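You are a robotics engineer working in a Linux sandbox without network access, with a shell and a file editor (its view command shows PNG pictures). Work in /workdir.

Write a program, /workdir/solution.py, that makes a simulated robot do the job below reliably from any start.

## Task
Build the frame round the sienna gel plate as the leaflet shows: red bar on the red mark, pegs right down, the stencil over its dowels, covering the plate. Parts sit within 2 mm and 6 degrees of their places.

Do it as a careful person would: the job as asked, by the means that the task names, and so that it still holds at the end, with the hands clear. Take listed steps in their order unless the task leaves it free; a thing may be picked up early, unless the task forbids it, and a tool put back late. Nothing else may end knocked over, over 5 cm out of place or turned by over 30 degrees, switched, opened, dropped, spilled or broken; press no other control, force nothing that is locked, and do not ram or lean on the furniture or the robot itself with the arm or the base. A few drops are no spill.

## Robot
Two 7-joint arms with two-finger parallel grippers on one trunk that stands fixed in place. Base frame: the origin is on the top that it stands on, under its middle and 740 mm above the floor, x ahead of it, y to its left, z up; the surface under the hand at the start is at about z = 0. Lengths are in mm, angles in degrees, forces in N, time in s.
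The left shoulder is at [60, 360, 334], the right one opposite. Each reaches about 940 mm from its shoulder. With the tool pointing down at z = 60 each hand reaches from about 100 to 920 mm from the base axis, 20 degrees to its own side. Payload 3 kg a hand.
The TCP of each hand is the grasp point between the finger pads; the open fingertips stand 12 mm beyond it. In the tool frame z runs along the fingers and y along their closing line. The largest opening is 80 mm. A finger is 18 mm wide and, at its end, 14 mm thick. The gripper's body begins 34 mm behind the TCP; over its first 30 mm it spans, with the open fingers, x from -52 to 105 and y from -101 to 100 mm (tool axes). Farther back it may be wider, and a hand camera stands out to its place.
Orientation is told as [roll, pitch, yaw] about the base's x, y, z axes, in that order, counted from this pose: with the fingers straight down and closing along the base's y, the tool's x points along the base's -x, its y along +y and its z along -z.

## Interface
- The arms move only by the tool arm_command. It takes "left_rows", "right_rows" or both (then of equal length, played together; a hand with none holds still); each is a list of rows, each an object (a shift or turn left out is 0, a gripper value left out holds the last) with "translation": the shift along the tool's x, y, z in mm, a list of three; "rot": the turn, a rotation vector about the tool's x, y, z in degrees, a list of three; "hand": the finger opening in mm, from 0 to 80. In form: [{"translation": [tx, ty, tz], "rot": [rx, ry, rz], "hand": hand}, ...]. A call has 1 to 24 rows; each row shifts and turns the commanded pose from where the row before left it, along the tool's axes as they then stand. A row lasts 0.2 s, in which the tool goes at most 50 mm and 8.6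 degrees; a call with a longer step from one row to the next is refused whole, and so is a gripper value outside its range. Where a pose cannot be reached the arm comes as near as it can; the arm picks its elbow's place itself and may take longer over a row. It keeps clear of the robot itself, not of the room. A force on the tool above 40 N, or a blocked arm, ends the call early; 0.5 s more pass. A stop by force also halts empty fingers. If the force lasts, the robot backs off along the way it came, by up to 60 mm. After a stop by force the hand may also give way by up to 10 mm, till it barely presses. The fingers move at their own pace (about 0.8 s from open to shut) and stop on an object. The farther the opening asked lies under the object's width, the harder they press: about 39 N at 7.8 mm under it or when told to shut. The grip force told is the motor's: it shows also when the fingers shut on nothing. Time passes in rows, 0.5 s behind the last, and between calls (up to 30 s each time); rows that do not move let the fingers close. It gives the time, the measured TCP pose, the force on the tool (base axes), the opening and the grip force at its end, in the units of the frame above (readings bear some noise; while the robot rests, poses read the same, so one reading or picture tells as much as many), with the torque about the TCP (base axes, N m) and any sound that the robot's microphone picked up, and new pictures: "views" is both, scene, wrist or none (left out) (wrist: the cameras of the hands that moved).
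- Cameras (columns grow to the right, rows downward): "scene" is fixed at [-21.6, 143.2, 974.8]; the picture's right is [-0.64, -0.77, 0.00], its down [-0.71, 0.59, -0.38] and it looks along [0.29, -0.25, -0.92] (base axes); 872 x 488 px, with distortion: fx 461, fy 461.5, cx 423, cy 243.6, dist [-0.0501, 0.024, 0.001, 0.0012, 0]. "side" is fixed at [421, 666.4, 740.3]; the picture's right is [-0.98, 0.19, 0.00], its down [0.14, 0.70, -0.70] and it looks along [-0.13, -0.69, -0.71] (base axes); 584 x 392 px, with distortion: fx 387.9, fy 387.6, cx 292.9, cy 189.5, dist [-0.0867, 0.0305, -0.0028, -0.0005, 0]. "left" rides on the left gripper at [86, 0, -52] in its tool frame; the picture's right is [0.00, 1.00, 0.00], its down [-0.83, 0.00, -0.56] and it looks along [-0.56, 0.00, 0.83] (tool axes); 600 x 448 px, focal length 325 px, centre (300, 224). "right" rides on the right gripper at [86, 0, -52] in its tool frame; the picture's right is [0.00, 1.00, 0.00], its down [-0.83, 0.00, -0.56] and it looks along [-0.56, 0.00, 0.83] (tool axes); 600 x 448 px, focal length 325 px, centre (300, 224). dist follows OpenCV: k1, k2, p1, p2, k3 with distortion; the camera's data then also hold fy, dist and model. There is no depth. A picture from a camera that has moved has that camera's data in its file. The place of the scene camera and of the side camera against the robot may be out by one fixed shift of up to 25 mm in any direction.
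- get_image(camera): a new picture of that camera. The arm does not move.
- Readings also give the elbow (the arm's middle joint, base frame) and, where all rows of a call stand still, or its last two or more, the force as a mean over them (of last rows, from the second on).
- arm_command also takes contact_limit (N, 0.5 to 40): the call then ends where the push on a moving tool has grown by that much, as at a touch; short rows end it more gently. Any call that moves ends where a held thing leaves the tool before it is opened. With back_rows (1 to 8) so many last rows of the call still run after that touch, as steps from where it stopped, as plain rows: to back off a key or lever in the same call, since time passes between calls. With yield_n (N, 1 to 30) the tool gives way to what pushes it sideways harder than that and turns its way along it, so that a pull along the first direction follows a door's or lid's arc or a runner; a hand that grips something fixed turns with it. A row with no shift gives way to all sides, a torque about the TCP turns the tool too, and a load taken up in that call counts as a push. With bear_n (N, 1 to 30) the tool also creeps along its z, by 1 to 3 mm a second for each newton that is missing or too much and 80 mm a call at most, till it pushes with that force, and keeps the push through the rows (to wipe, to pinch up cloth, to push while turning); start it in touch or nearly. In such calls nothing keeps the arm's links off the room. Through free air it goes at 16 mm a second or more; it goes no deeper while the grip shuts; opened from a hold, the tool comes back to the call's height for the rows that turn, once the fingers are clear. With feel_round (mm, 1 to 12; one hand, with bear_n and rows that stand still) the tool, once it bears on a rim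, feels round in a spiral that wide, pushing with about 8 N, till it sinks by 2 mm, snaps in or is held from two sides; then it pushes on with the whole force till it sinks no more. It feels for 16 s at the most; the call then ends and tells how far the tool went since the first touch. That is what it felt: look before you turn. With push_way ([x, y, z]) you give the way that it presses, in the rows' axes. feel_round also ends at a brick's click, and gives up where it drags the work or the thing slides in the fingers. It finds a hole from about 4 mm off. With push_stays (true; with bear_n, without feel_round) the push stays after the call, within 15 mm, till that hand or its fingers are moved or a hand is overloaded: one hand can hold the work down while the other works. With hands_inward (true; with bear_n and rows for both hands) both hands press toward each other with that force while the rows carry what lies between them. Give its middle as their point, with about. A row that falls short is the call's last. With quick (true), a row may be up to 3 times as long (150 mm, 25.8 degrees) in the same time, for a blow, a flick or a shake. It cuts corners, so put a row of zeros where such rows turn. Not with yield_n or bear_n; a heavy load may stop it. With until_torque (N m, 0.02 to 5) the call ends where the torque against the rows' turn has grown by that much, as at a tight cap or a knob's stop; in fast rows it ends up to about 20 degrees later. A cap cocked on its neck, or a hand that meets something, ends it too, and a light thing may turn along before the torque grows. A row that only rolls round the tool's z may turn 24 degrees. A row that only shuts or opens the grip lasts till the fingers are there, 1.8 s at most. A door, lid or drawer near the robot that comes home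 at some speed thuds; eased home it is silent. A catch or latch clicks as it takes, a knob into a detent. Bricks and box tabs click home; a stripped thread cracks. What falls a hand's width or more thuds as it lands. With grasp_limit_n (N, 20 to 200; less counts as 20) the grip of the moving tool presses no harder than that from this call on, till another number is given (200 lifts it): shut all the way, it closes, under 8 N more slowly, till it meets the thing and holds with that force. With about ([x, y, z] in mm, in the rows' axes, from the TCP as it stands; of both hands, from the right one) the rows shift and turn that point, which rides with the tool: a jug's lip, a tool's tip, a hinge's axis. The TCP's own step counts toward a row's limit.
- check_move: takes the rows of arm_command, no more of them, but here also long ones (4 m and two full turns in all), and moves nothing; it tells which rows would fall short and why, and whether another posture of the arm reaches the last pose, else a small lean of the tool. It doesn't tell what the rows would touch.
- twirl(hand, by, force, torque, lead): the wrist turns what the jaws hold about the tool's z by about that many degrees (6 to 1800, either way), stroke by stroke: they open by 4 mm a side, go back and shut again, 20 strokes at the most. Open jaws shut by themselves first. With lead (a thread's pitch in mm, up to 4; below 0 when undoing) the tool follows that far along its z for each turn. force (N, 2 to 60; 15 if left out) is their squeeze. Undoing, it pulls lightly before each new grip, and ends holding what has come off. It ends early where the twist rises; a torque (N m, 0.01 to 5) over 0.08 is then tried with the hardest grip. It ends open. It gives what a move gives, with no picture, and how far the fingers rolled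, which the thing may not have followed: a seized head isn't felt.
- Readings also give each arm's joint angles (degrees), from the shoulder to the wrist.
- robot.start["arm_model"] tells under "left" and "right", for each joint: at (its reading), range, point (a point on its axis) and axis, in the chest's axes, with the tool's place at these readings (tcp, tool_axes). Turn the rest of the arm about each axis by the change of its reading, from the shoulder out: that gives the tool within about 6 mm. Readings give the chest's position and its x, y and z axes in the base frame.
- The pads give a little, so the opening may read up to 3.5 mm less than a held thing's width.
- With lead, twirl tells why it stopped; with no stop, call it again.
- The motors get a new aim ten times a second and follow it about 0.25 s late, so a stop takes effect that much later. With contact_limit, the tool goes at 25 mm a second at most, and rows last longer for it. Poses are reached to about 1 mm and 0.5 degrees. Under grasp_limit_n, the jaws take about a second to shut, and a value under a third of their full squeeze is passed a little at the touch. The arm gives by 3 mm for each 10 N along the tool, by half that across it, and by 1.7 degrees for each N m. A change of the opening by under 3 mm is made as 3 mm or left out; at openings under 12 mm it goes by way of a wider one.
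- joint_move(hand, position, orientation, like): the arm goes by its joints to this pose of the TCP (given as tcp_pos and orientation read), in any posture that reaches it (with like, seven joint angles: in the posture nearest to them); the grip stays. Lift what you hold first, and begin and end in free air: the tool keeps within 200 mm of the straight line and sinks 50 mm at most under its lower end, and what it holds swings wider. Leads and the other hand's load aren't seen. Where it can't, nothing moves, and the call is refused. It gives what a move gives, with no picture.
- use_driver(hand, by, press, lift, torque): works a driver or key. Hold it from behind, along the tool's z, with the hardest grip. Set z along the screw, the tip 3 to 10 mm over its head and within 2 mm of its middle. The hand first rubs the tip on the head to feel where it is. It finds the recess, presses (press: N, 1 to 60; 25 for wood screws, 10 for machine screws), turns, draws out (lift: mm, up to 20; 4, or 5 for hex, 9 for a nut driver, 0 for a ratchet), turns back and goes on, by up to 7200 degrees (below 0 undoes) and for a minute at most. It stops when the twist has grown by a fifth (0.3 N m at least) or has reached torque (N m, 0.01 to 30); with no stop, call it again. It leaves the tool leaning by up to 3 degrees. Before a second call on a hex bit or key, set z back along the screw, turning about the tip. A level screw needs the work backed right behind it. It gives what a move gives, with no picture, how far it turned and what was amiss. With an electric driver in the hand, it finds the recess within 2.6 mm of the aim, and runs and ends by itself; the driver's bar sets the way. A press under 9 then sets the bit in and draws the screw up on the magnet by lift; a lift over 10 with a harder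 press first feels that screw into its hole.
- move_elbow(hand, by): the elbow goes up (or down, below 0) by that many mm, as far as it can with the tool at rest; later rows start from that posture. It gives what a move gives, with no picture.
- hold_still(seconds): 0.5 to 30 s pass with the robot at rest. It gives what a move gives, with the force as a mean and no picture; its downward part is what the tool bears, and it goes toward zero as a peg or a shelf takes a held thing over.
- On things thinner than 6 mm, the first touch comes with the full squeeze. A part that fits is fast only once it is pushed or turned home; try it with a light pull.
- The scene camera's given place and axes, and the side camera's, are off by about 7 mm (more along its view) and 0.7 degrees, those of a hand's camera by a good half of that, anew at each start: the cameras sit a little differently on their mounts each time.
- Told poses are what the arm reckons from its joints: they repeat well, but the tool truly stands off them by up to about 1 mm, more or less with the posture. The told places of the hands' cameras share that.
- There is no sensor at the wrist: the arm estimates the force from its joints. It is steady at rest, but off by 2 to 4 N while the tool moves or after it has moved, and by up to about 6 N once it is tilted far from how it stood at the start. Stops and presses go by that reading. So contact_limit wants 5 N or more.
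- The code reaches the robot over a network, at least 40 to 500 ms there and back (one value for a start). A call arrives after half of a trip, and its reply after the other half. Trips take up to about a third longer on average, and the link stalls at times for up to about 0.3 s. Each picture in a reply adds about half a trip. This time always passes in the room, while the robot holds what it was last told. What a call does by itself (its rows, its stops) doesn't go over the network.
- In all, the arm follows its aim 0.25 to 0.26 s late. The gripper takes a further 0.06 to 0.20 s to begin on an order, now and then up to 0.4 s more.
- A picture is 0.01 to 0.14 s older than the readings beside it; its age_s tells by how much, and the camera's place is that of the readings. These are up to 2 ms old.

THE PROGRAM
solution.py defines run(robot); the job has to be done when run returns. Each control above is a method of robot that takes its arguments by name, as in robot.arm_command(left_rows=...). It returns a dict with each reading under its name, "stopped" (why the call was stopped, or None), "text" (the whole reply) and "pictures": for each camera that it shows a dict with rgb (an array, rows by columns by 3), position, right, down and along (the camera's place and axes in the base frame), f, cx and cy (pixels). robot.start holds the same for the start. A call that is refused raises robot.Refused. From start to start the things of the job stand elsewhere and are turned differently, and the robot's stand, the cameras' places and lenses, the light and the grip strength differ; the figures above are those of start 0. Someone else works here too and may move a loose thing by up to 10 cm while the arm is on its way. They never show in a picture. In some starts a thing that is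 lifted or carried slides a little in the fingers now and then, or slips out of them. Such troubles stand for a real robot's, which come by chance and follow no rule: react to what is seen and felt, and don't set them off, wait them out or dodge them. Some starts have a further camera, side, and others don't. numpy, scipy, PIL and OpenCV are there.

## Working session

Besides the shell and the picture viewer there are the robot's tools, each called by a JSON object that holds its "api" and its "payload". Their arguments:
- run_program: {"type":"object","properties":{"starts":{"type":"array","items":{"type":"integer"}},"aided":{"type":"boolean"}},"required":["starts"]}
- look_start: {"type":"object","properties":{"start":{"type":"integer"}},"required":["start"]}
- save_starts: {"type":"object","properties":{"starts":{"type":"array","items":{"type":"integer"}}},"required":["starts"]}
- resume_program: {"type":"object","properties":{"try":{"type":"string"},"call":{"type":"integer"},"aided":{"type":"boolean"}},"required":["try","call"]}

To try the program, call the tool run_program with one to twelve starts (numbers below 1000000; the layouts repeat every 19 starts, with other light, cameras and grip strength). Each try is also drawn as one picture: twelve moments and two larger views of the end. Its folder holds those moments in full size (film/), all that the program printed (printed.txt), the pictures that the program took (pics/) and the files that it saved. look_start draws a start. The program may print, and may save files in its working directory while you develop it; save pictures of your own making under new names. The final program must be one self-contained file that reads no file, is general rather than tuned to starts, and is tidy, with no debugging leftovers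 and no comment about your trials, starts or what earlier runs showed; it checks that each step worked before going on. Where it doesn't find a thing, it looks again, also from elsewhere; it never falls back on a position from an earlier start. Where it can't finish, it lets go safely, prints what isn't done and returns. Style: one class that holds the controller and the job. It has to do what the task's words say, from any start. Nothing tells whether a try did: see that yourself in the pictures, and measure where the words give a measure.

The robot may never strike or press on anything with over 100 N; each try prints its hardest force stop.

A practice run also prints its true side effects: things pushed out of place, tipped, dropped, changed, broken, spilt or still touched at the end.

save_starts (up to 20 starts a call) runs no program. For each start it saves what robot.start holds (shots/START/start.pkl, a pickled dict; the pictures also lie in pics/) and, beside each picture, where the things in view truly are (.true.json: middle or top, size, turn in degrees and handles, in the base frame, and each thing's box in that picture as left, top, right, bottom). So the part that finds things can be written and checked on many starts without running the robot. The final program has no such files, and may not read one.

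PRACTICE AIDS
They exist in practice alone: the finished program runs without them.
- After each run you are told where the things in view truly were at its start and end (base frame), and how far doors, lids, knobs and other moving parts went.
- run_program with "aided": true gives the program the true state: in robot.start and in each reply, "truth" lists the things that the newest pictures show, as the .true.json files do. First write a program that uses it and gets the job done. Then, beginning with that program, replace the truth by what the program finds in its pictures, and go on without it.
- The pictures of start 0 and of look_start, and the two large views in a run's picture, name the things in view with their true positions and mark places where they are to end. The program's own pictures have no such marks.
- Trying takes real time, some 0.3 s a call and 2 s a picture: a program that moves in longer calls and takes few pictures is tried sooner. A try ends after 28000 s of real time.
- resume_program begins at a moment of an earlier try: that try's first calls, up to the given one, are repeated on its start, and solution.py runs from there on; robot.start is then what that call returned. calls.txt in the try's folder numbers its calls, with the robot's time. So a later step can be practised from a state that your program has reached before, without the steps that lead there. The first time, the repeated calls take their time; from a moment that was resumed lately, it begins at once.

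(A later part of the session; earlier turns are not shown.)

View /tmp/m.png

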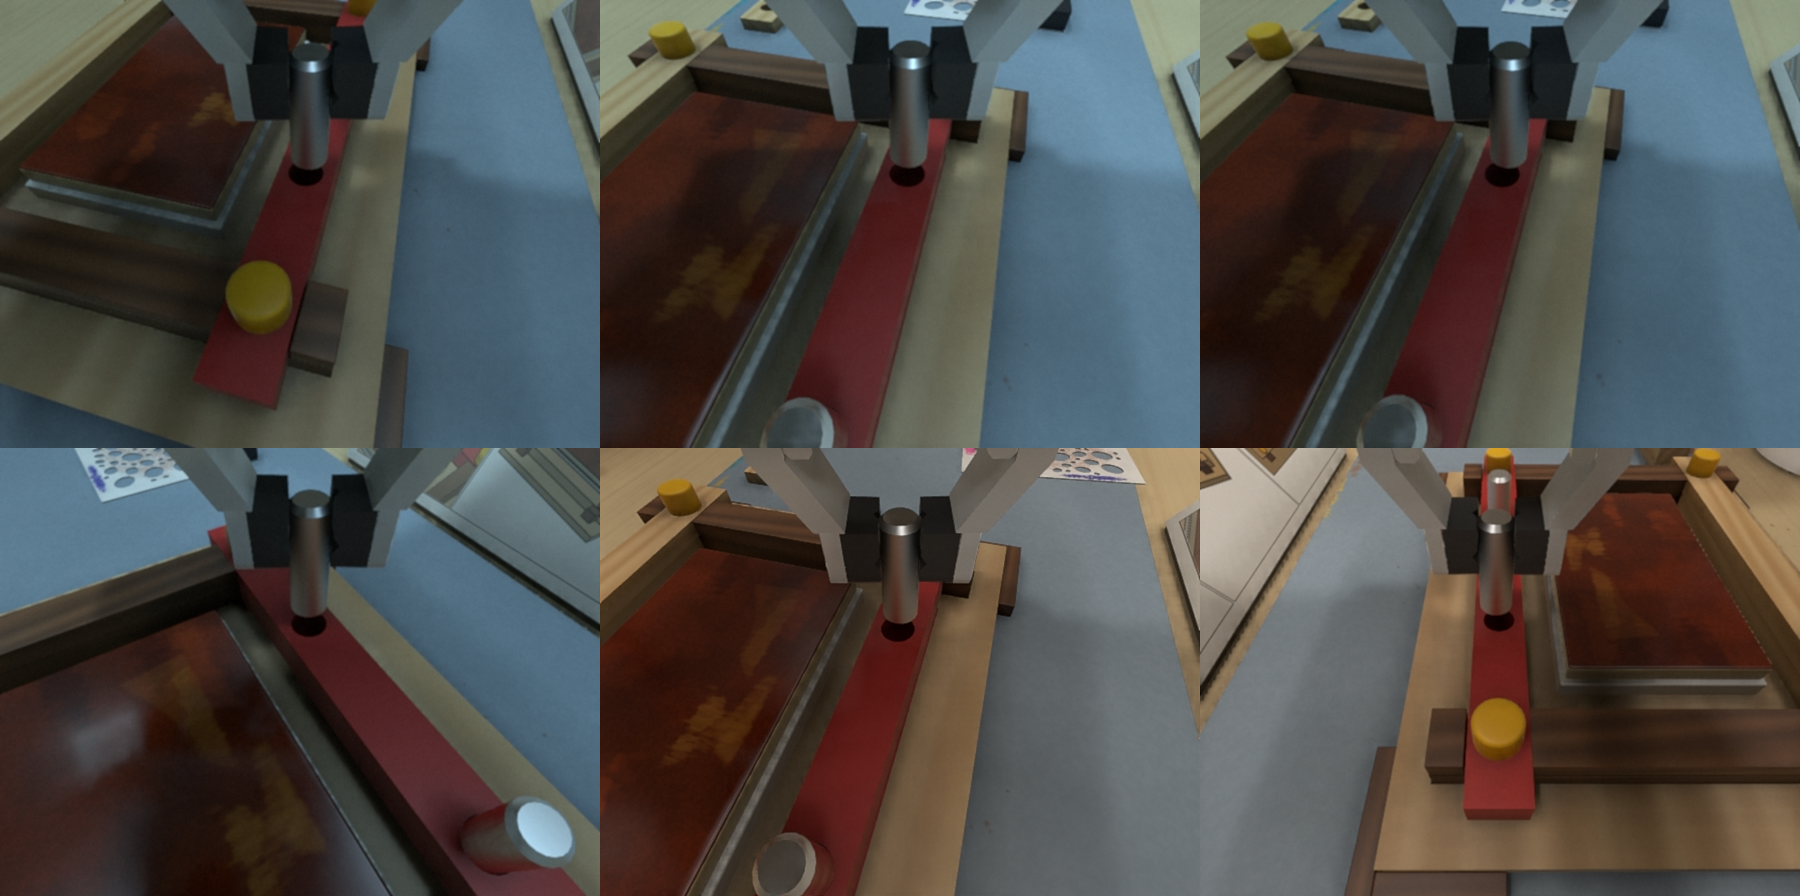

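```bash
cd /workdir; wc -l src/*.py; cat src/a_head.py src/b_arm.py
```

```text
  229 src/a_head.py
  207 src/b_arm.py
  133 src/c_fit.py
  248 src/d_find.py
  143 src/e_plan.py
  484 src/f_job.py
 1444 total
"""Builds the registration frame round the gel plate, in the order of its leaflet.

Poses are 4 x 4 matrices in the robot's base frame; lengths are in mm and angles in degrees.
"""
from contextlib import suppress
from functools import cache
from itertools import permutations, product
from types import SimpleNamespace

import cv2
import numpy as np
from numpy.linalg import inv, norm
from scipy.spatial.transform import Rotation

HANDS = {'left': 1, 'right': -1}
FINGERS_DOWN = np.diag([-1.0, 1.0, -1.0, 1.0])
CAMERA_PLACE = np.array([86.0, 0.0, -52.0])
CAMERA_LEAN = 34
TIP = 12.3
CELL = 2
UP = np.array([0.0, 0.0, 1.0])


def frame(x=0.0, y=0.0, z=0.0, roll=0.0, pitch=0.0, yaw=0.0):
    """The pose with this place and these turns about x, y and z, in that order."""
    pose = np.eye(4)
    pose[:3, :3] = Rotation.from_euler('xyz', [roll, pitch, yaw], degrees=True).as_matrix()
    pose[:3, 3] = x, y, z
    return pose


def tool_pose(point, yaw=0.0, pitch=0.0):
    """The tool at this point, turned from the pose with its fingers straight down."""
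    return frame(*point, 0, pitch, yaw) @ FINGERS_DOWN


def raised(pose, height):
    return frame(z=height) @ pose


def nudged(pose, shift=(0, 0, 0), turn=(0, 0, 0)):
    """The pose shifted, and turned about its own origin, along the base's axes."""
    result = pose.copy()
    result[:3, :3] = Rotation.from_rotvec(turn, degrees=True).as_matrix() @ pose[:3, :3]
    result[:3, 3] += shift
    return result


def squared(pose, direction):
    """The pose turned just so far that the nearest of its axes lies along the direction."""
    axis = max([*pose[:3, :3].T, *-pose[:3, :3].T], key=lambda axis: axis @ direction)
    return nudged(pose, turn=unit(np.cross(axis, direction)) * np.degrees(np.arccos(min(1, axis @ direction))))


def gap(start, goal):
    """The shift and the turn that nudge start onto goal."""
    turn = Rotation.from_matrix(goal[:3, :3] @ start[:3, :3].T).as_rotvec(degrees=True)
    return goal[:3, 3] - start[:3, 3], turn


def distance(start, goal):
    """How far two poses are apart, with a degree counted as a millimetre."""
    return norm(np.hstack(gap(start, goal)))


def placed(pose, points):
    """Points that are told in the pose's axes, in the axes that the pose is told in."""
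    return np.asarray(points, float) @ pose[:3, :3].T + pose[:3, 3]


def unit(vector):
    return vector / (norm(vector, axis=-1, keepdims=True) + 1e-12)


def heading(vector):
    return np.degrees(np.arctan2(vector[1], vector[0]))


def wrapped(angle, middle=0.0):
    """The same angle, within half a turn of the middle."""
    return (angle - middle + 180) % 360 - 180 + middle


def rectangle(x0, x1, y0, y1, z):
    corners = [(x0, y0, z), (x1, y0, z), (x1, y1, z), (x0, y1, z)]
    return list(zip(corners, corners[1:] + corners[:1]))


def shape(boxes=(), rods=(), lines=(), rings=(), spacing=3.0):
    """A model: solid boxes (x0, x1, y0, y1, z0, z1) and rods along z (radius, z0, z1), with
    points strung along its straight edges (from, to) and its round ones (x, y, z, radius)."""
    points, tangents = [np.empty((0, 3))], [np.empty((0, 3))]
    for start, end in np.array(lines, float).reshape(-1, 2, 3):
        length = norm(end - start)
        steps = np.linspace(1.5, length - 1.5, max(3, int(length / spacing)))
        points.append(start + np.outer(steps, unit(end - start)))
        tangents.append(np.tile(unit(end - start), (len(steps), 1)))
    angles = np.linspace(0, 2 * np.pi, 24, endpoint=False)
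    for x, y, z, radius in rings:
        points.append([x, y, z] + radius * np.c_[np.cos(angles), np.sin(angles), 0 * angles])
        tangents.append(np.c_[-np.sin(angles), np.cos(angles), 0 * angles])
    boxes = np.array(boxes, float).reshape(-1, 3, 2)
    solids = [np.array(list(product(*box))) for box in boxes]
    solids += [np.array([(r * np.cos(a), r * np.sin(a), z) for a in angles for z in ends]) for r, *ends in rods]
    return SimpleNamespace(points=np.vstack(points), tangents=np.vstack(tangents),
                           boxes=boxes, rods=rods, solids=solids)


def bar_shape(length, height, lap, notch_side, wide_holes=()):
    """A 20 mm wide bar along x with a drilled half lap at +-lap; notch_side is 1 for the top."""
    face, end = notch_side * height / 2, length / 2
    floor = face - notch_side * 8
    stops = [-end, -lap - 10.45, -lap + 10.45, lap - 10.45, lap + 10.45, end]
    spans = list(zip(stops, stops[1:], [face, floor, face, floor, face]))
    profile = [(-end, -face), *((x, z) for x0, x1, z in spans for x in (x0, x1)), (end, -face)]
    lines = [((x, -10, z), (x, 10, z)) for x, z in profile]
    for (x0, z0), (x1, z1) in zip(profile, profile[1:] + profile[:1]):
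        lines += [((x0, y, z0), (x1, y, z1)) for y in (-10, 10)]
    rings = [(x, 0, z, 4.1) for x in (-lap, lap) for z in (-face, floor)]
    rings += [(x, 0, z, 6.05) for x in wide_holes for z in (-face, face)]
    boxes = [(-end, end, -10, 10, *sorted((-face, floor)))]
    boxes += [(x0, x1, -10, 10, -height / 2, height / 2) for x0, x1, _ in spans[::2]]
    return shape(boxes, lines=lines, rings=rings)


def finger_shape(opening):
    """The fingers in the tool's frame. Their edges are where the dark pads meet the white fingers."""
    boxes, lines = [], []
    for side in (1, -1):
        def out(y):
            return side * (opening / 2 + y)
        boxes += [(-11, 11, *sorted((out(-1), out(16))), -7, 12),
                  (-12, 12, *sorted((out(5), out(28))), -34, -4)]
        lines += [((8.8, out(9.4), -6), (8.8, out(9.4), 9)), ((8, out(7.4), -6.4), (-8, out(7.4), -6.4))]
    return shape(boxes), shape(lines=lines, spacing=1)


@cache
def body_points():
    """Points on the gripper's body, camera and wrist, in the tool's frame."""
    camera = (45, -45), (60, -52), (76, -55), (86, -48), (98, -43), (113, -65)
    wrist = [(60 * np.cos(angle), 60 * np.sin(angle)) for angle in np.arange(12) * np.pi / 6]
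    return np.array([*product(range(-30, 31, 10), range(-104, 105, 8), (-29,)),
                     *product(range(-54, -30, 8), range(-24, 25, 8), (-39,)),
                     *((x, y, z) for x, z in camera for y in (-16, 0, 16)),
                     *((x, y, z) for x, y in wrist for z in (-110, -190, -270))])


@cache
def hand_points(opening):
    """Points on the whole hand with its fingers this far open, in the tool's frame."""
    outline = (0, TIP), (5, TIP), (10, TIP), (14.3, TIP), (0, 4), (14.3, 4), (16, -5), (22, -15), (28, -25)
    fingers = [(x, side * (opening / 2 + y), z) for x in (-9, -3, 3, 9) for side in (1, -1) for y, z in outline]
    return np.vstack([fingers, body_points()])


def kind(model, colour, stances, tips=0.0, width=0.0):
    """A kind of thing.

    colour: the ranges of log(red / green) and log(blue / green) against the base's wood, and of
    log(blue) against the surroundings. stances: the ways that it can rest, each as the
    (length, width, height) of the coloured patch seen from above, with its poses about that patch.
    tips: how high above its middle the fingertips hold it. width: what they close on."""
    return SimpleNamespace(**vars(model), colour=np.reshape(colour, (3, 2)), stances=stances, tips=tips, width=width)


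def bar_kind(colour, tips, length, height, *details):
    """A kind of bar, which can rest on any of its long faces."""
    rolls = [frame(z=height / 2), frame(z=height / 2, roll=180), frame(z=10, roll=90), frame(z=10, roll=-90)]
    return kind(bar_shape(length, height, *details), colour, [((length, 20, height), rolls)], tips, 20)


# The base's origin is the middle of its top, with x toward the red mark. The bars and the
# stencil's rail run along their x and the rods along their z; z is up in the finished frame.
RED = (0.45, 1.4, 0.0, 0.5, -2, 0.3)
BASE = kind(
    shape(boxes=[(-100, 100, -125, 125, -12, -3), (-40, 40, -65.5, 65.5, 0, 8), (-38, 38, -63.5, 63.5, 8, 15.5),
                 *((-100, 100, y0, y1, -3, 0) for y0, y1 in ((-125, -100.4), (-79.6, 79.6), (100.4, 125)))],
          lines=[*rectangle(-100, 100, -125, 125, 0), *rectangle(54, 74, -70, 70, 0),
                 *rectangle(-37.7, 37.7, -63.2, 63.2, 16),
                 *rectangle(-86.4, 86.4, 79.6, 100.4, 0), *rectangle(-86.4, 86.4, -100.4, -79.6, 0)],
          rings=[(x, y, -3, 4.1) for x in (-64, 64) for y in (-90, 90)]),
    RED, [((140, 20, 12), [frame(0, -64 * side, 12, yaw=90 * side) for side in (1, -1)])])
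TRAY_RIM = [(-39, -64.5, 8), (39, -64.5, 8), (39, 64.5, 8), (-39, 64.5, 8)]
BOARD = shape([(-115, 185, -365, 365, -24, -12)])
FITTINGS = shape([(-88, -62, -345, -155, -12, 8), (-88, -62, 170, 270, -12, -4),
                  *((x, x + 50, y, y + 50, -12, -2) for x in (-110, 60) for y in (-137, 87))])
SURROUNDINGS = shape([*((193 + 15 * step, 410, -225, 225, -24, 21 * step) for step in range(13)),
                      (-130, 130, -630, -440, -24, 70), (-300, 410, -750, -630, -24, 900)])
ROBOT_ROOM = [(shape([(0, 105, -70, 70, 0, 900)]), frame()),
              *((shape(rods=[(102, 0, 420)]), frame(60, 360 * side)) for side in HANDS.values())]
KINDS = {
    'side bar': bar_kind((0.0, 0.15, 0.04, 0.25, -2, -0.1), 2.2, 172, 19, 64, 1),
    'red bar': bar_kind(RED, 0.7, 224, 16, 90, -1, (-40, 40)),
    'pale bar': bar_kind((-0.02, 0.1, -0.14, 0.02, -0.4, 0.7), 0.7, 224, 16, 90, -1),
    'stencil': kind(
        shape(boxes=[(-66, 66, -11, 11, -6, 6), (-66, 66, 11, 105, -6, -5.5)],
              lines=[*rectangle(-66, 66, -11, 11, 6), *rectangle(-66, 66, -11, 11, -5.5),
                     *rectangle(-66, 66, 11, 105, -5.5)[1:]],
              rings=[(x, 0, z, 6.5) for x in (-40, 40) for z in (-6, 6)]),
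        (-0.22, -0.05, 0.15, 0.38, -3, -0.3),
        [((132, 22, 12), [frame(z=z, roll=roll, yaw=yaw) for z, roll in ((6.8, 0), (10, 16)) for yaw in (0, 180)])],
        -2.8, 22),
    'peg': kind(
        shape(rods=[(7.8, 6.8, 17.1), (3.8, -17.1, 6.8)],
              rings=[(0, 0, 17.4, 7.6), (0, 0, 6.5, 7.6), (0, 0, -17.4, 3.1)]),
        (-0.02, 0.3, -2.5, -0.28, -3, 0.3),
        [((15, 15, 35), [frame(z=17.5)]), ((15, 15, 12), [frame(z=17.5, roll=180)]),
         ((35, 11, 9), [frame(z=7, pitch=82, yaw=yaw) for yaw in (0, 180)])],
        8, 16),
    'dowel': kind(
        shape(rods=[(6, -16.5, 16.5)], rings=[(0, 0, s * z, r) for s in (1, -1) for z, r in ((18, 4.5), (16.5, 6))]),
        (-0.23, -0.08, 0.16, 0.45, 0.27, 3),
        [((9, 9, 36), [frame(z=18)]), ((33, 5, 11), [frame(z=6, pitch=90)])],
        1.2, 12),
}
# Seen from close by in the fingers, a peg also shows the chamfer at its tip.
CLOSE_UPS = {**KINDS, 'peg': shape(
    rods=[(7.8, 6.8, 17.1), (3.8, -15.8, 6.8)],
    rings=[(0, 0, 17.4, 7.6), (0, 0, 6.5, 7.6), (0, 0, -16, 3.8), (0, 0, -17.2, 2.8)])}
# The parts and their places on the base, in the leaflet's order.
STEPS = [
    *(('side bar', frame(0, y, 6.5)) for y in (-90, 90)),
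    ('red bar', frame(64, 0, 8, yaw=90)),
    ('pale bar', frame(-64, 0, 8, yaw=90)),
    *(('peg', frame(x, y, 9.4)) for x, y in ((64, 90), (-64, -90), (-64, 90), (64, -90))),
    *(('dowel', frame(64, y, 18)) for y in (-40, 40)),
    ('stencil', frame(64, 0, 22.8, yaw=90)),
]


class FrameBuilder:
    """The controller of both arms, and the job. A step that does not work raises RuntimeError."""

    def __init__(self, robot):
        self.robot = robot
        self.state = robot.start
        self.mounts = {hand: frame(*CAMERA_PLACE, -CAMERA_LEAN, 0, 90) for hand in HANDS}
        self.casts = {hand: (0.18, -0.31) for hand in HANDS}
        self.base = None
        self.base_lost = False
        self.slots = [SimpleNamespace(kind=name, pose=pose, filled=False, done=False) for name, pose in STEPS]
        self.parts = []
        self.mistaken = []
        self.tried = []
        self.last_seen = {}
        self.load = None

    # ------------------------------------------------------------------ moving the arms

    def tool(self, hand):
        return frame(*self.state[f'{hand}_tcp_pos'], *self.state[f'{hand}_orientation']) @ FINGERS_DOWN

    def opening(self, hand):
        return self.state[f'{hand}_grip_width']

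    def force(self, hand):
        return np.array(self.state.get(f'{hand}_mean force', self.state[f'{hand}_force']))

    @staticmethod
    def other(hand):
        return 'left' if hand == 'right' else 'right'

    @staticmethod
    def rows(start, goals, step, turn):
        """Rows of at most step mm and turn degrees that lead from start through the goals."""
        rows = []
        for goal in goals:
            shift, twist = gap(start, goal)
            count = int(np.ceil(max(norm(shift) / step, norm(twist) / turn, 1)))
            for _ in range(count):
                rows.append({'translation': (shift @ start[:3, :3] / count).tolist(),
                             'rot': (twist @ start[:3, :3] / count).tolist()})
                start = nudged(start, shift / count, twist / count)
        return rows

    def play(self, hand, rows, look=False, **options):
        """Plays the rows; with look, ends at rest with a picture. Gives why it stopped, or None."""
        rows = rows + [{}] * (3 if look else 0)
        for first in range(0, len(rows), 24):
            views = {'views': 'wrist'} if look and first + 24 >= len(rows) else {}
            self.state = self.robot.arm_command(**{f'{hand}_rows': rows[first:first + 24]}, **views, **options)
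            if self.state['stopped']:
                break
        return self.state['stopped']

    def move(self, hand, goals, step=45, turn=8, opening=None, **options):
        """Goes through the goals on straight lines; being stopped on the way is a failure."""
        rows = self.rows(self.tool(hand), goals, step, turn)
        if opening is not None:
            rows[0]['hand'] = float(opening)
        stopped = self.play(hand, rows, **options)
        if stopped:
            raise RuntimeError(stopped)

    def rise(self, hand, height, step=10, **options):
        self.move(hand, [raised(self.tool(hand), height)], step, **options)

    def set_fingers(self, hand, opening):
        self.play(hand, [{'hand': float(opening)}])

    @staticmethod
    def wrist_yaw(hand, pose):
        """The tool's yaw and the middle of the range that the wrist allows for it at that place."""
        middle = heading(pose[:2, 3] - [60, 360 * HANDS[hand]]) - 45 * HANDS[hand]
        return wrapped(heading(pose[:3, 1]) - 90, middle), middle

    @staticmethod
    def arm_span(hand, pose):
        """The line from the shoulder to the wrist."""
        return pose[:3, 3] - 220 * pose[:3, 2] - [60, 360 * HANDS[hand], 334]

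    def route(self, hand, start, goal, height, count=8, via=()):
        """Poses that lead up to this height, across by the via points and down.

        They turn the way that the wrist can, and keep away from the shoulder lest the elbow swing out."""
        first, last = (raised(pose, max(0, height - pose[2, 3])) for pose in (start, goal))
        spin = (self.wrist_yaw(hand, goal)[0] - self.wrist_yaw(hand, start)[0]) * UP
        shift, lean = gap(first, nudged(last, turn=-spin))
        corners = np.array([first[:2, 3], *via, last[:2, 3]])
        marks = np.r_[0, np.cumsum(norm(np.diff(corners, axis=0), axis=1) + 0.01)]
        least = min(400, *(norm(self.arm_span(hand, pose)) for pose in (first, last)))
        way = []
        for t in np.union1d(np.linspace(0, 1, count + 1), marks / marks[-1]):
            pose = nudged(nudged(first, shift * t, lean * t), turn=spin * t)
            pose[:2, 3] = [np.interp(t * marks[-1], marks, values) for values in corners.T]
            span = self.arm_span(hand, pose)
            pose[:2, 3] += unit(span[:2]) * max(0, np.sqrt(max(0, least ** 2 - span[2] ** 2)) - norm(span[:2]))
            way.append(pose)
        return [*way, goal]

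    def ways_round(self, hand, goal):
        """The best few sets of via points that carry a rod round the frame, where a finger can still get at it."""
        start, end = (placed(inv(self.base), (pose @ self.load.pose)[:3, 3])[:2] for pose in (self.tool(hand), goal))
        corners = list(product((-115, 125), (-150, 150)))
        gates = [(np.where(end[0] > 0, 125, -115), end[1]), (end[0], 150 * np.sign(end[1]))]
        vias = [[*turns, *gate] for count in range(3) for turns in permutations(corners, count)
                for gate in ([], gates[:1], gates[1:])]

        def risk(via):
            stops = np.array([start, *via, end])
            return sum(norm(b - a) * (1 + 12 * (np.abs(np.linspace(a, b, 40)) < (88, 114)).all(1).mean())
                       for a, b in zip(stops, stops[1:]))
        offset = (goal - goal @ self.load.pose)[:2, 3]
        return [[placed(self.base, (x, y, 0))[:2] + offset for x, y in via] for via in sorted(vias, key=risk)[:5]]

    def holds(self, hand):
        return self.load is not None and self.load.hand == hand

    def clear_route(self, hand, goal, via=()):
        """A route to above the goal that passes over all that is known to stand in the way; a load stays low."""
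        points, lowest = hand_points(80), 120
        if self.holds(hand):
            points, lowest = np.vstack([hand_points(20), placed(self.load.pose, KINDS[self.load.kind].points)]), 54
        heights = self.relief(self.obstacles(), 8)
        for height in range(lowest, 250, 6):
            way = self.route(hand, self.tool(hand), goal, height, 40, via)
            if all(self.clearance(heights, pose, points) > 8 for pose in way[2:-3]):
                break
        return self.route(hand, self.tool(hand), goal, height, 6, via)[:-1]

    def travel(self, hand, goal, opening=None, look=False):
        """Goes up, across and down to the goal. Where that leans far over it goes in stages, minding the elbow."""
        step = 25 if self.holds(hand) else 45
        vias = self.ways_round(hand, goal) if self.holds(hand) and KINDS[self.load.kind].rods else []
        via = next((via for via in vias if self.in_reach(hand, self.clear_route(hand, goal, via))), ())
        for via in (via, (), ()):
            way = self.clear_route(hand, goal, via)
            for stage in [[pose] for pose in way] if goal[2, 2] > -0.8 else [way]:
                self.move(hand, stage, step, opening=opening)
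                if self.near_wall(hand):
                    self.lift_elbow(hand)
            if self.at(hand, way[-1]):
                self.move(hand, [goal], step, look=look)
                if self.at(hand, goal):
                    return
                break
        raise RuntimeError(f'the {hand} arm did not get where it was sent')

    def at(self, hand, pose):
        shift, turn = gap(self.tool(hand), pose)
        return norm(shift) < 12 and norm(turn) < 5

    def wound_up(self, hand):
        """Whether the shoulder has turned so far that the elbow would sink outward from here on."""
        return abs(self.state[f'{hand}_joint angles'][0]) > 110

    def middle(self):
        """The y of the work's middle, roughly."""
        return 0 if self.base is None else round(self.base[1, 3], -1)

    def near_wall(self, hand):
        """Whether the elbow has swung out toward the wall on the right of the work."""
        return self.state[f'{hand}_elbow'][1] < self.middle() - 420

    def lift_elbow(self, hand):
        with suppress(self.robot.Refused):
            self.state = self.robot.move_elbow(hand=hand, by=300)

    def go_by_joints(self, hand, goal):
        """Goes to the goal in a plain posture, with the elbow up."""
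        angles = Rotation.from_matrix((goal @ FINGERS_DOWN)[:3, :3]).as_euler('xyz', degrees=True)
        posture = [float(heading(self.arm_span(hand, goal))), -15, 0, 135, 0, 60, 0]
        if self.wound_up(hand) or self.near_wall(hand) or abs(self.state[f'{hand}_elbow'][1]) > 480:
            self.lift_elbow(hand)
        with suppress(self.robot.Refused):
            self.state = self.robot.joint_move(hand=hand, position=goal[:3, 3].tolist(), orientation=angles.tolist(),
                                               like=posture)
        if not self.at(hand, goal):
            self.travel(hand, goal)

    def park(self, hand):
        """Takes the hand up and aside."""
        goal = tool_pose((480, self.middle() + 490 * HANDS[hand], 330), 20 * HANDS[hand])
        if not self.at(hand, goal):
            high = raised(self.tool(hand), max(0, 230 - self.tool(hand)[2, 3]))
            self.move(hand, [high, frame(y=-high[1, 3] * (high[1, 3] * HANDS[hand] < 0)) @ high])
            self.go_by_joints(hand, goal)

    def use(self, hand):
        """Clears the table for this hand."""
        self.park(self.other(hand))

    def in_reach(self, hand, way):
        """Whether the robot says that the hand can go straight through these poses."""
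        rows = self.rows(self.tool(hand), way, 2000, 180)
        try:
            return 'every row is in reach' in self.robot.check_move(**{f'{hand}_rows': rows})['text']
        except self.robot.Refused:
            return False

    def reaches(self, hand, goals):
        """Clears the table for the hand. Gives whether it can then travel from one of these goals to the next."""
        self.use(hand)
        legs = zip([self.tool(hand), *goals], goals)
        return self.in_reach(hand, [pose for start, goal in legs for pose in self.route(hand, start, goal, 100, 6)])
```

```bash
cd /workdir; cat src/e_plan.py
```

```text
    # ------------------------------------------------------------------ choosing hand and grip

    def obstacles(self, but=None):
        """All that the hands must keep off, as (model, pose)."""
        things = [(KINDS[part.kind], part.pose) for part in self.parts if part is not but]
        return things if self.base is None else [*things, *self.fixed_things(), (SURROUNDINGS, self.base)]

    def clearance(self, heights, pose, points):
        """How far the lowest of these points of the tool stays above the relief."""
        points = placed(pose, points)
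        return (points[:, 2] - self.height_at(heights, points)).min()

    def strain(self, hand, pose):
        """How awkward the pose is for that arm: near 0 is easy, and 10 or more is out of reach."""
        reach = norm(self.arm_span(hand, pose))
        yaw, middle = self.wrist_yaw(hand, pose)
        return (np.interp(reach, (305, 320, 345, 420, 680, 770, 800, 815), (10, 3, 1, 0, 0, 1, 3, 10))
                + np.interp(abs(yaw - middle), (0, 100, 145, 160), (0, 0.3, 1.5, 10)))

    @staticmethod
    def grip_at(pose, height, yaw=0, pitch=0, slide=0):
        """The tool with the lowest corner of its fingertips this high above the pose's origin."""
        lean = np.radians(pitch)
        return pose @ frame(slide) @ tool_pose((0, 0, height + TIP * np.cos(lean) + 9 * abs(np.sin(lean))), yaw, pitch)

    @staticmethod
    def roll_of(pose):
        """How far a bar is rolled from right way up, in whole quarter turns."""
        return 90 * np.round(heading(pose[2, [2, 1]]) / 90)

    def grips(self, part, for_hand_over=False):
        """The ways to take the part, as (cost, tool pose, width between the fingers)."""
        model, pose = KINDS[part.kind], part.pose
        if model.rods and abs(pose[2, 2]) > 0.8:
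            upright = frame(*pose[:3, 3])
            return [(abs(pitch) / 14, self.grip_at(upright, model.tips, yaw, pitch), model.width)
                    for yaw in range(0, 360, 15) for pitch in (0, 15, -15, 22, -22, 30, -30, 40)]
        if model.rods:
            level = frame(*pose[:3, 3], yaw=heading(pose[:3, 2]))
            if for_hand_over:
                return [(-pitch / 14, self.grip_at(level, -4.5, 0, pitch, -11), model.width) for pitch in (0, -12)]
            pitches = (0, 12, -12, 22, -22, 32)
            sideways = [(abs(pitch) / 14 + abs(skew) / 14 + abs(slide) / 8 + (tips + 4.5) / 2,
                         self.grip_at(level, tips, yaw + skew, pitch, slide), model.width + abs(skew) / 4)
                        for yaw, skew, pitch, slide, tips in product(
                            (0, 180), (0, 20, -20, 40, -40), pitches, (0, 7, -7, 14, -14), (-4.5, -1))]
            endways = [(2 + abs(pitch) / 14 + abs(slide) / 4 + (tips + 4.5) / 2,
                        self.grip_at(level @ frame(yaw=90), tips, yaw, pitch, slide), 36)
                       for yaw, pitch, slide, tips in product((0, 180), pitches, (0, 4, -4, 7, -7), (-4.5, -1, 4))]
            return sideways + endways
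        level = pose if part.kind == 'stencil' else pose @ frame(roll=-heading(pose[2, [2, 1]]))
        if for_hand_over:
            return [(0, self.grip_at(level, -2, yaw, 0, slide), model.width) for yaw, slide in ((0, -42), (180, 42))]
        slides = [slide for slide in (0, 15, -15, 30, -30, 53, -53, 112, -112) if abs(slide) <= model.boxes[0, 0, 1]]
        return [(abs(pitch) / 9 + abs(slide) / 20 + lift / 2,
                 self.grip_at(level, model.tips + lift, yaw, pitch, slide), model.width)
                for yaw, pitch, slide, lift in product((0, 180), (0, 12, -12, 20), slides, (0, 2, 3.5))]

    @staticmethod
    def as_held(name, pose, grip):
        """A part's pose in the tool's frame once the fingers have shut on it: they centre it, and square a flat one."""
        held = inv(grip) @ pose
        held[1, 3] = 0
        return held if KINDS[name].rods else squared(held, (0, 1, 0))

    def plan(self, part, grips, goals):
        """Chooses hand, grip and opening to bring the part to one of its goals, or gives None.

        goals holds the poses of the part that will do, for each hand."""
        heights, options = self.relief(self.obstacles(but=part) + ROBOT_ROOM, 2), []
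        for cost, grip, width in grips:
            spare = next((spare for spare in (18, 10, 6)
                          if self.clearance(heights, grip, hand_points(width + spare)) > 0.3), 0)
            for hand in HANDS if spare else ():
                effort = cost + self.strain(hand, grip) + (18 - spare) / 6
                effort += sum(self.alike(plan, hand, grip) for plan in self.tried)
                if effort < 10:
                    options.append((effort, hand, grip, width, spare))
        plans = []
        for effort, hand, grip, width, spare in sorted(options, key=lambda option: option[0])[:150]:
            hold = inv(self.as_held(part.kind, part.pose, grip))
            puts = [goal @ hold for goal in goals[hand]]
            costs = [self.strain(hand, put) + abs(self.wrist_yaw(hand, put)[0] - self.wrist_yaw(hand, grip)[0]) / 250
                     + 10 * (self.clearance(heights, put, body_points()) < 2) for put in puts]
            plans += [SimpleNamespace(cost=effort + costs[index], hand=hand, grip=grip, width=width, spare=spare,
                                      put=puts[index], goal=index) for index in np.argsort(costs)[:2]]
        for _ in range(40):
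            best = min(plans, key=lambda plan: plan.cost, default=None)
            if best is None or best.cost >= 10:
                break
            if self.reaches(best.hand, [best.grip, best.put]):
                self.tried.append(best)
                return best
            for plan in plans:
                plan.cost += 10 if plan is best else 0.4 * self.alike(best, plan.hand, plan.grip)
        return None

    def easiest(self, goals):
        """The hand, and the one of these poses, that its shut fingers reach most easily."""
        heights = self.relief(self.obstacles(), 2)
        for hand, goal in sorted(product(HANDS, goals), key=lambda option: self.strain(*option)):
            if self.clearance(heights, raised(goal, 1.5), hand_points(0)) > 0 and self.reaches(hand, [goal]):
                return hand, goal
        raise RuntimeError('no hand reaches the place')

    @staticmethod
    def alike(plan, hand, grip):
        """Whether the plan takes its part with this hand and much the same grip."""
        return plan.hand == hand and norm(plan.grip[:3, 3] - grip[:3, 3]) < 12 and norm(gap(plan.grip, grip)[1]) < 32

    def free_spots(self, part):
        """Poses for the part, resting as it does now, on clear stretches of the board: a few for each heading."""
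        points = KINDS[part.kind].points
        heights, level, spots = self.relief(self.obstacles(but=part), 24), self.base[2, 3] - 12, []
        resting = nudged(part.pose, -part.pose[:3, 3])
        if part.kind != 'peg' or abs(resting[2, 2]) > 0.3:
            resting = squared(resting, UP)
        for yaw in range(0, 360, 45):
            poses = [self.base @ frame(x, y, -12 - placed(resting, points)[:, 2].min(), yaw=yaw) @ resting
                     for x, y in product(range(114, -41, -22), range(-330, 331, 22))]
            poses = [pose for pose in poses
                     if np.abs(self.height_at(heights, placed(pose, points[::6])) - level).max() < 1]
            poses.sort(key=lambda pose: norm(pose[:2, 3] - [400, 0]) + norm(gap(pose, part.pose)[0]) / 2)
            spots += poses[:9:2]
        return spots

    def lanes(self, part):
        """The (from, to) poses between which the shut fingers can push a lying rod onto open ground."""
        heights = self.relief(self.obstacles(but=part) + ROBOT_ROOM, 2)
        top = placed(part.pose, KINDS[part.kind].points)[:, 2].max()
        for turn, yaw, depth, aside in product(range(0, 360, 15), range(0, 360, 90), (9, 4), (0, 5, -5)):
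            lane = frame(*part.pose[:2, 3], top, yaw=turn) @ frame(y=aside)
            way = [self.grip_at(lane, -depth, yaw, slide=slide) for slide in range(-36, 29, 8)]
            ground = self.height_at(heights, placed(lane, [(x, 0, 0) for x in range(25, 80, 6)]))
            if (ground.max() < top - 10 and ground.min() > self.base[2, 3] - 14
                    and all(self.clearance(heights, pose, hand_points(0)) > 0.3 for pose in way)):
                yield way[0], way[-1]

    def handy(self, spot, seat):
        """Whether one grip from above serves to take a part from the spot to its seat."""
        return any(sum(self.strain(hand, self.grip_at(pose, 0, yaw)) for pose in (spot, seat)) < 2
                   for hand in HANDS for yaw in (0, 180))
```

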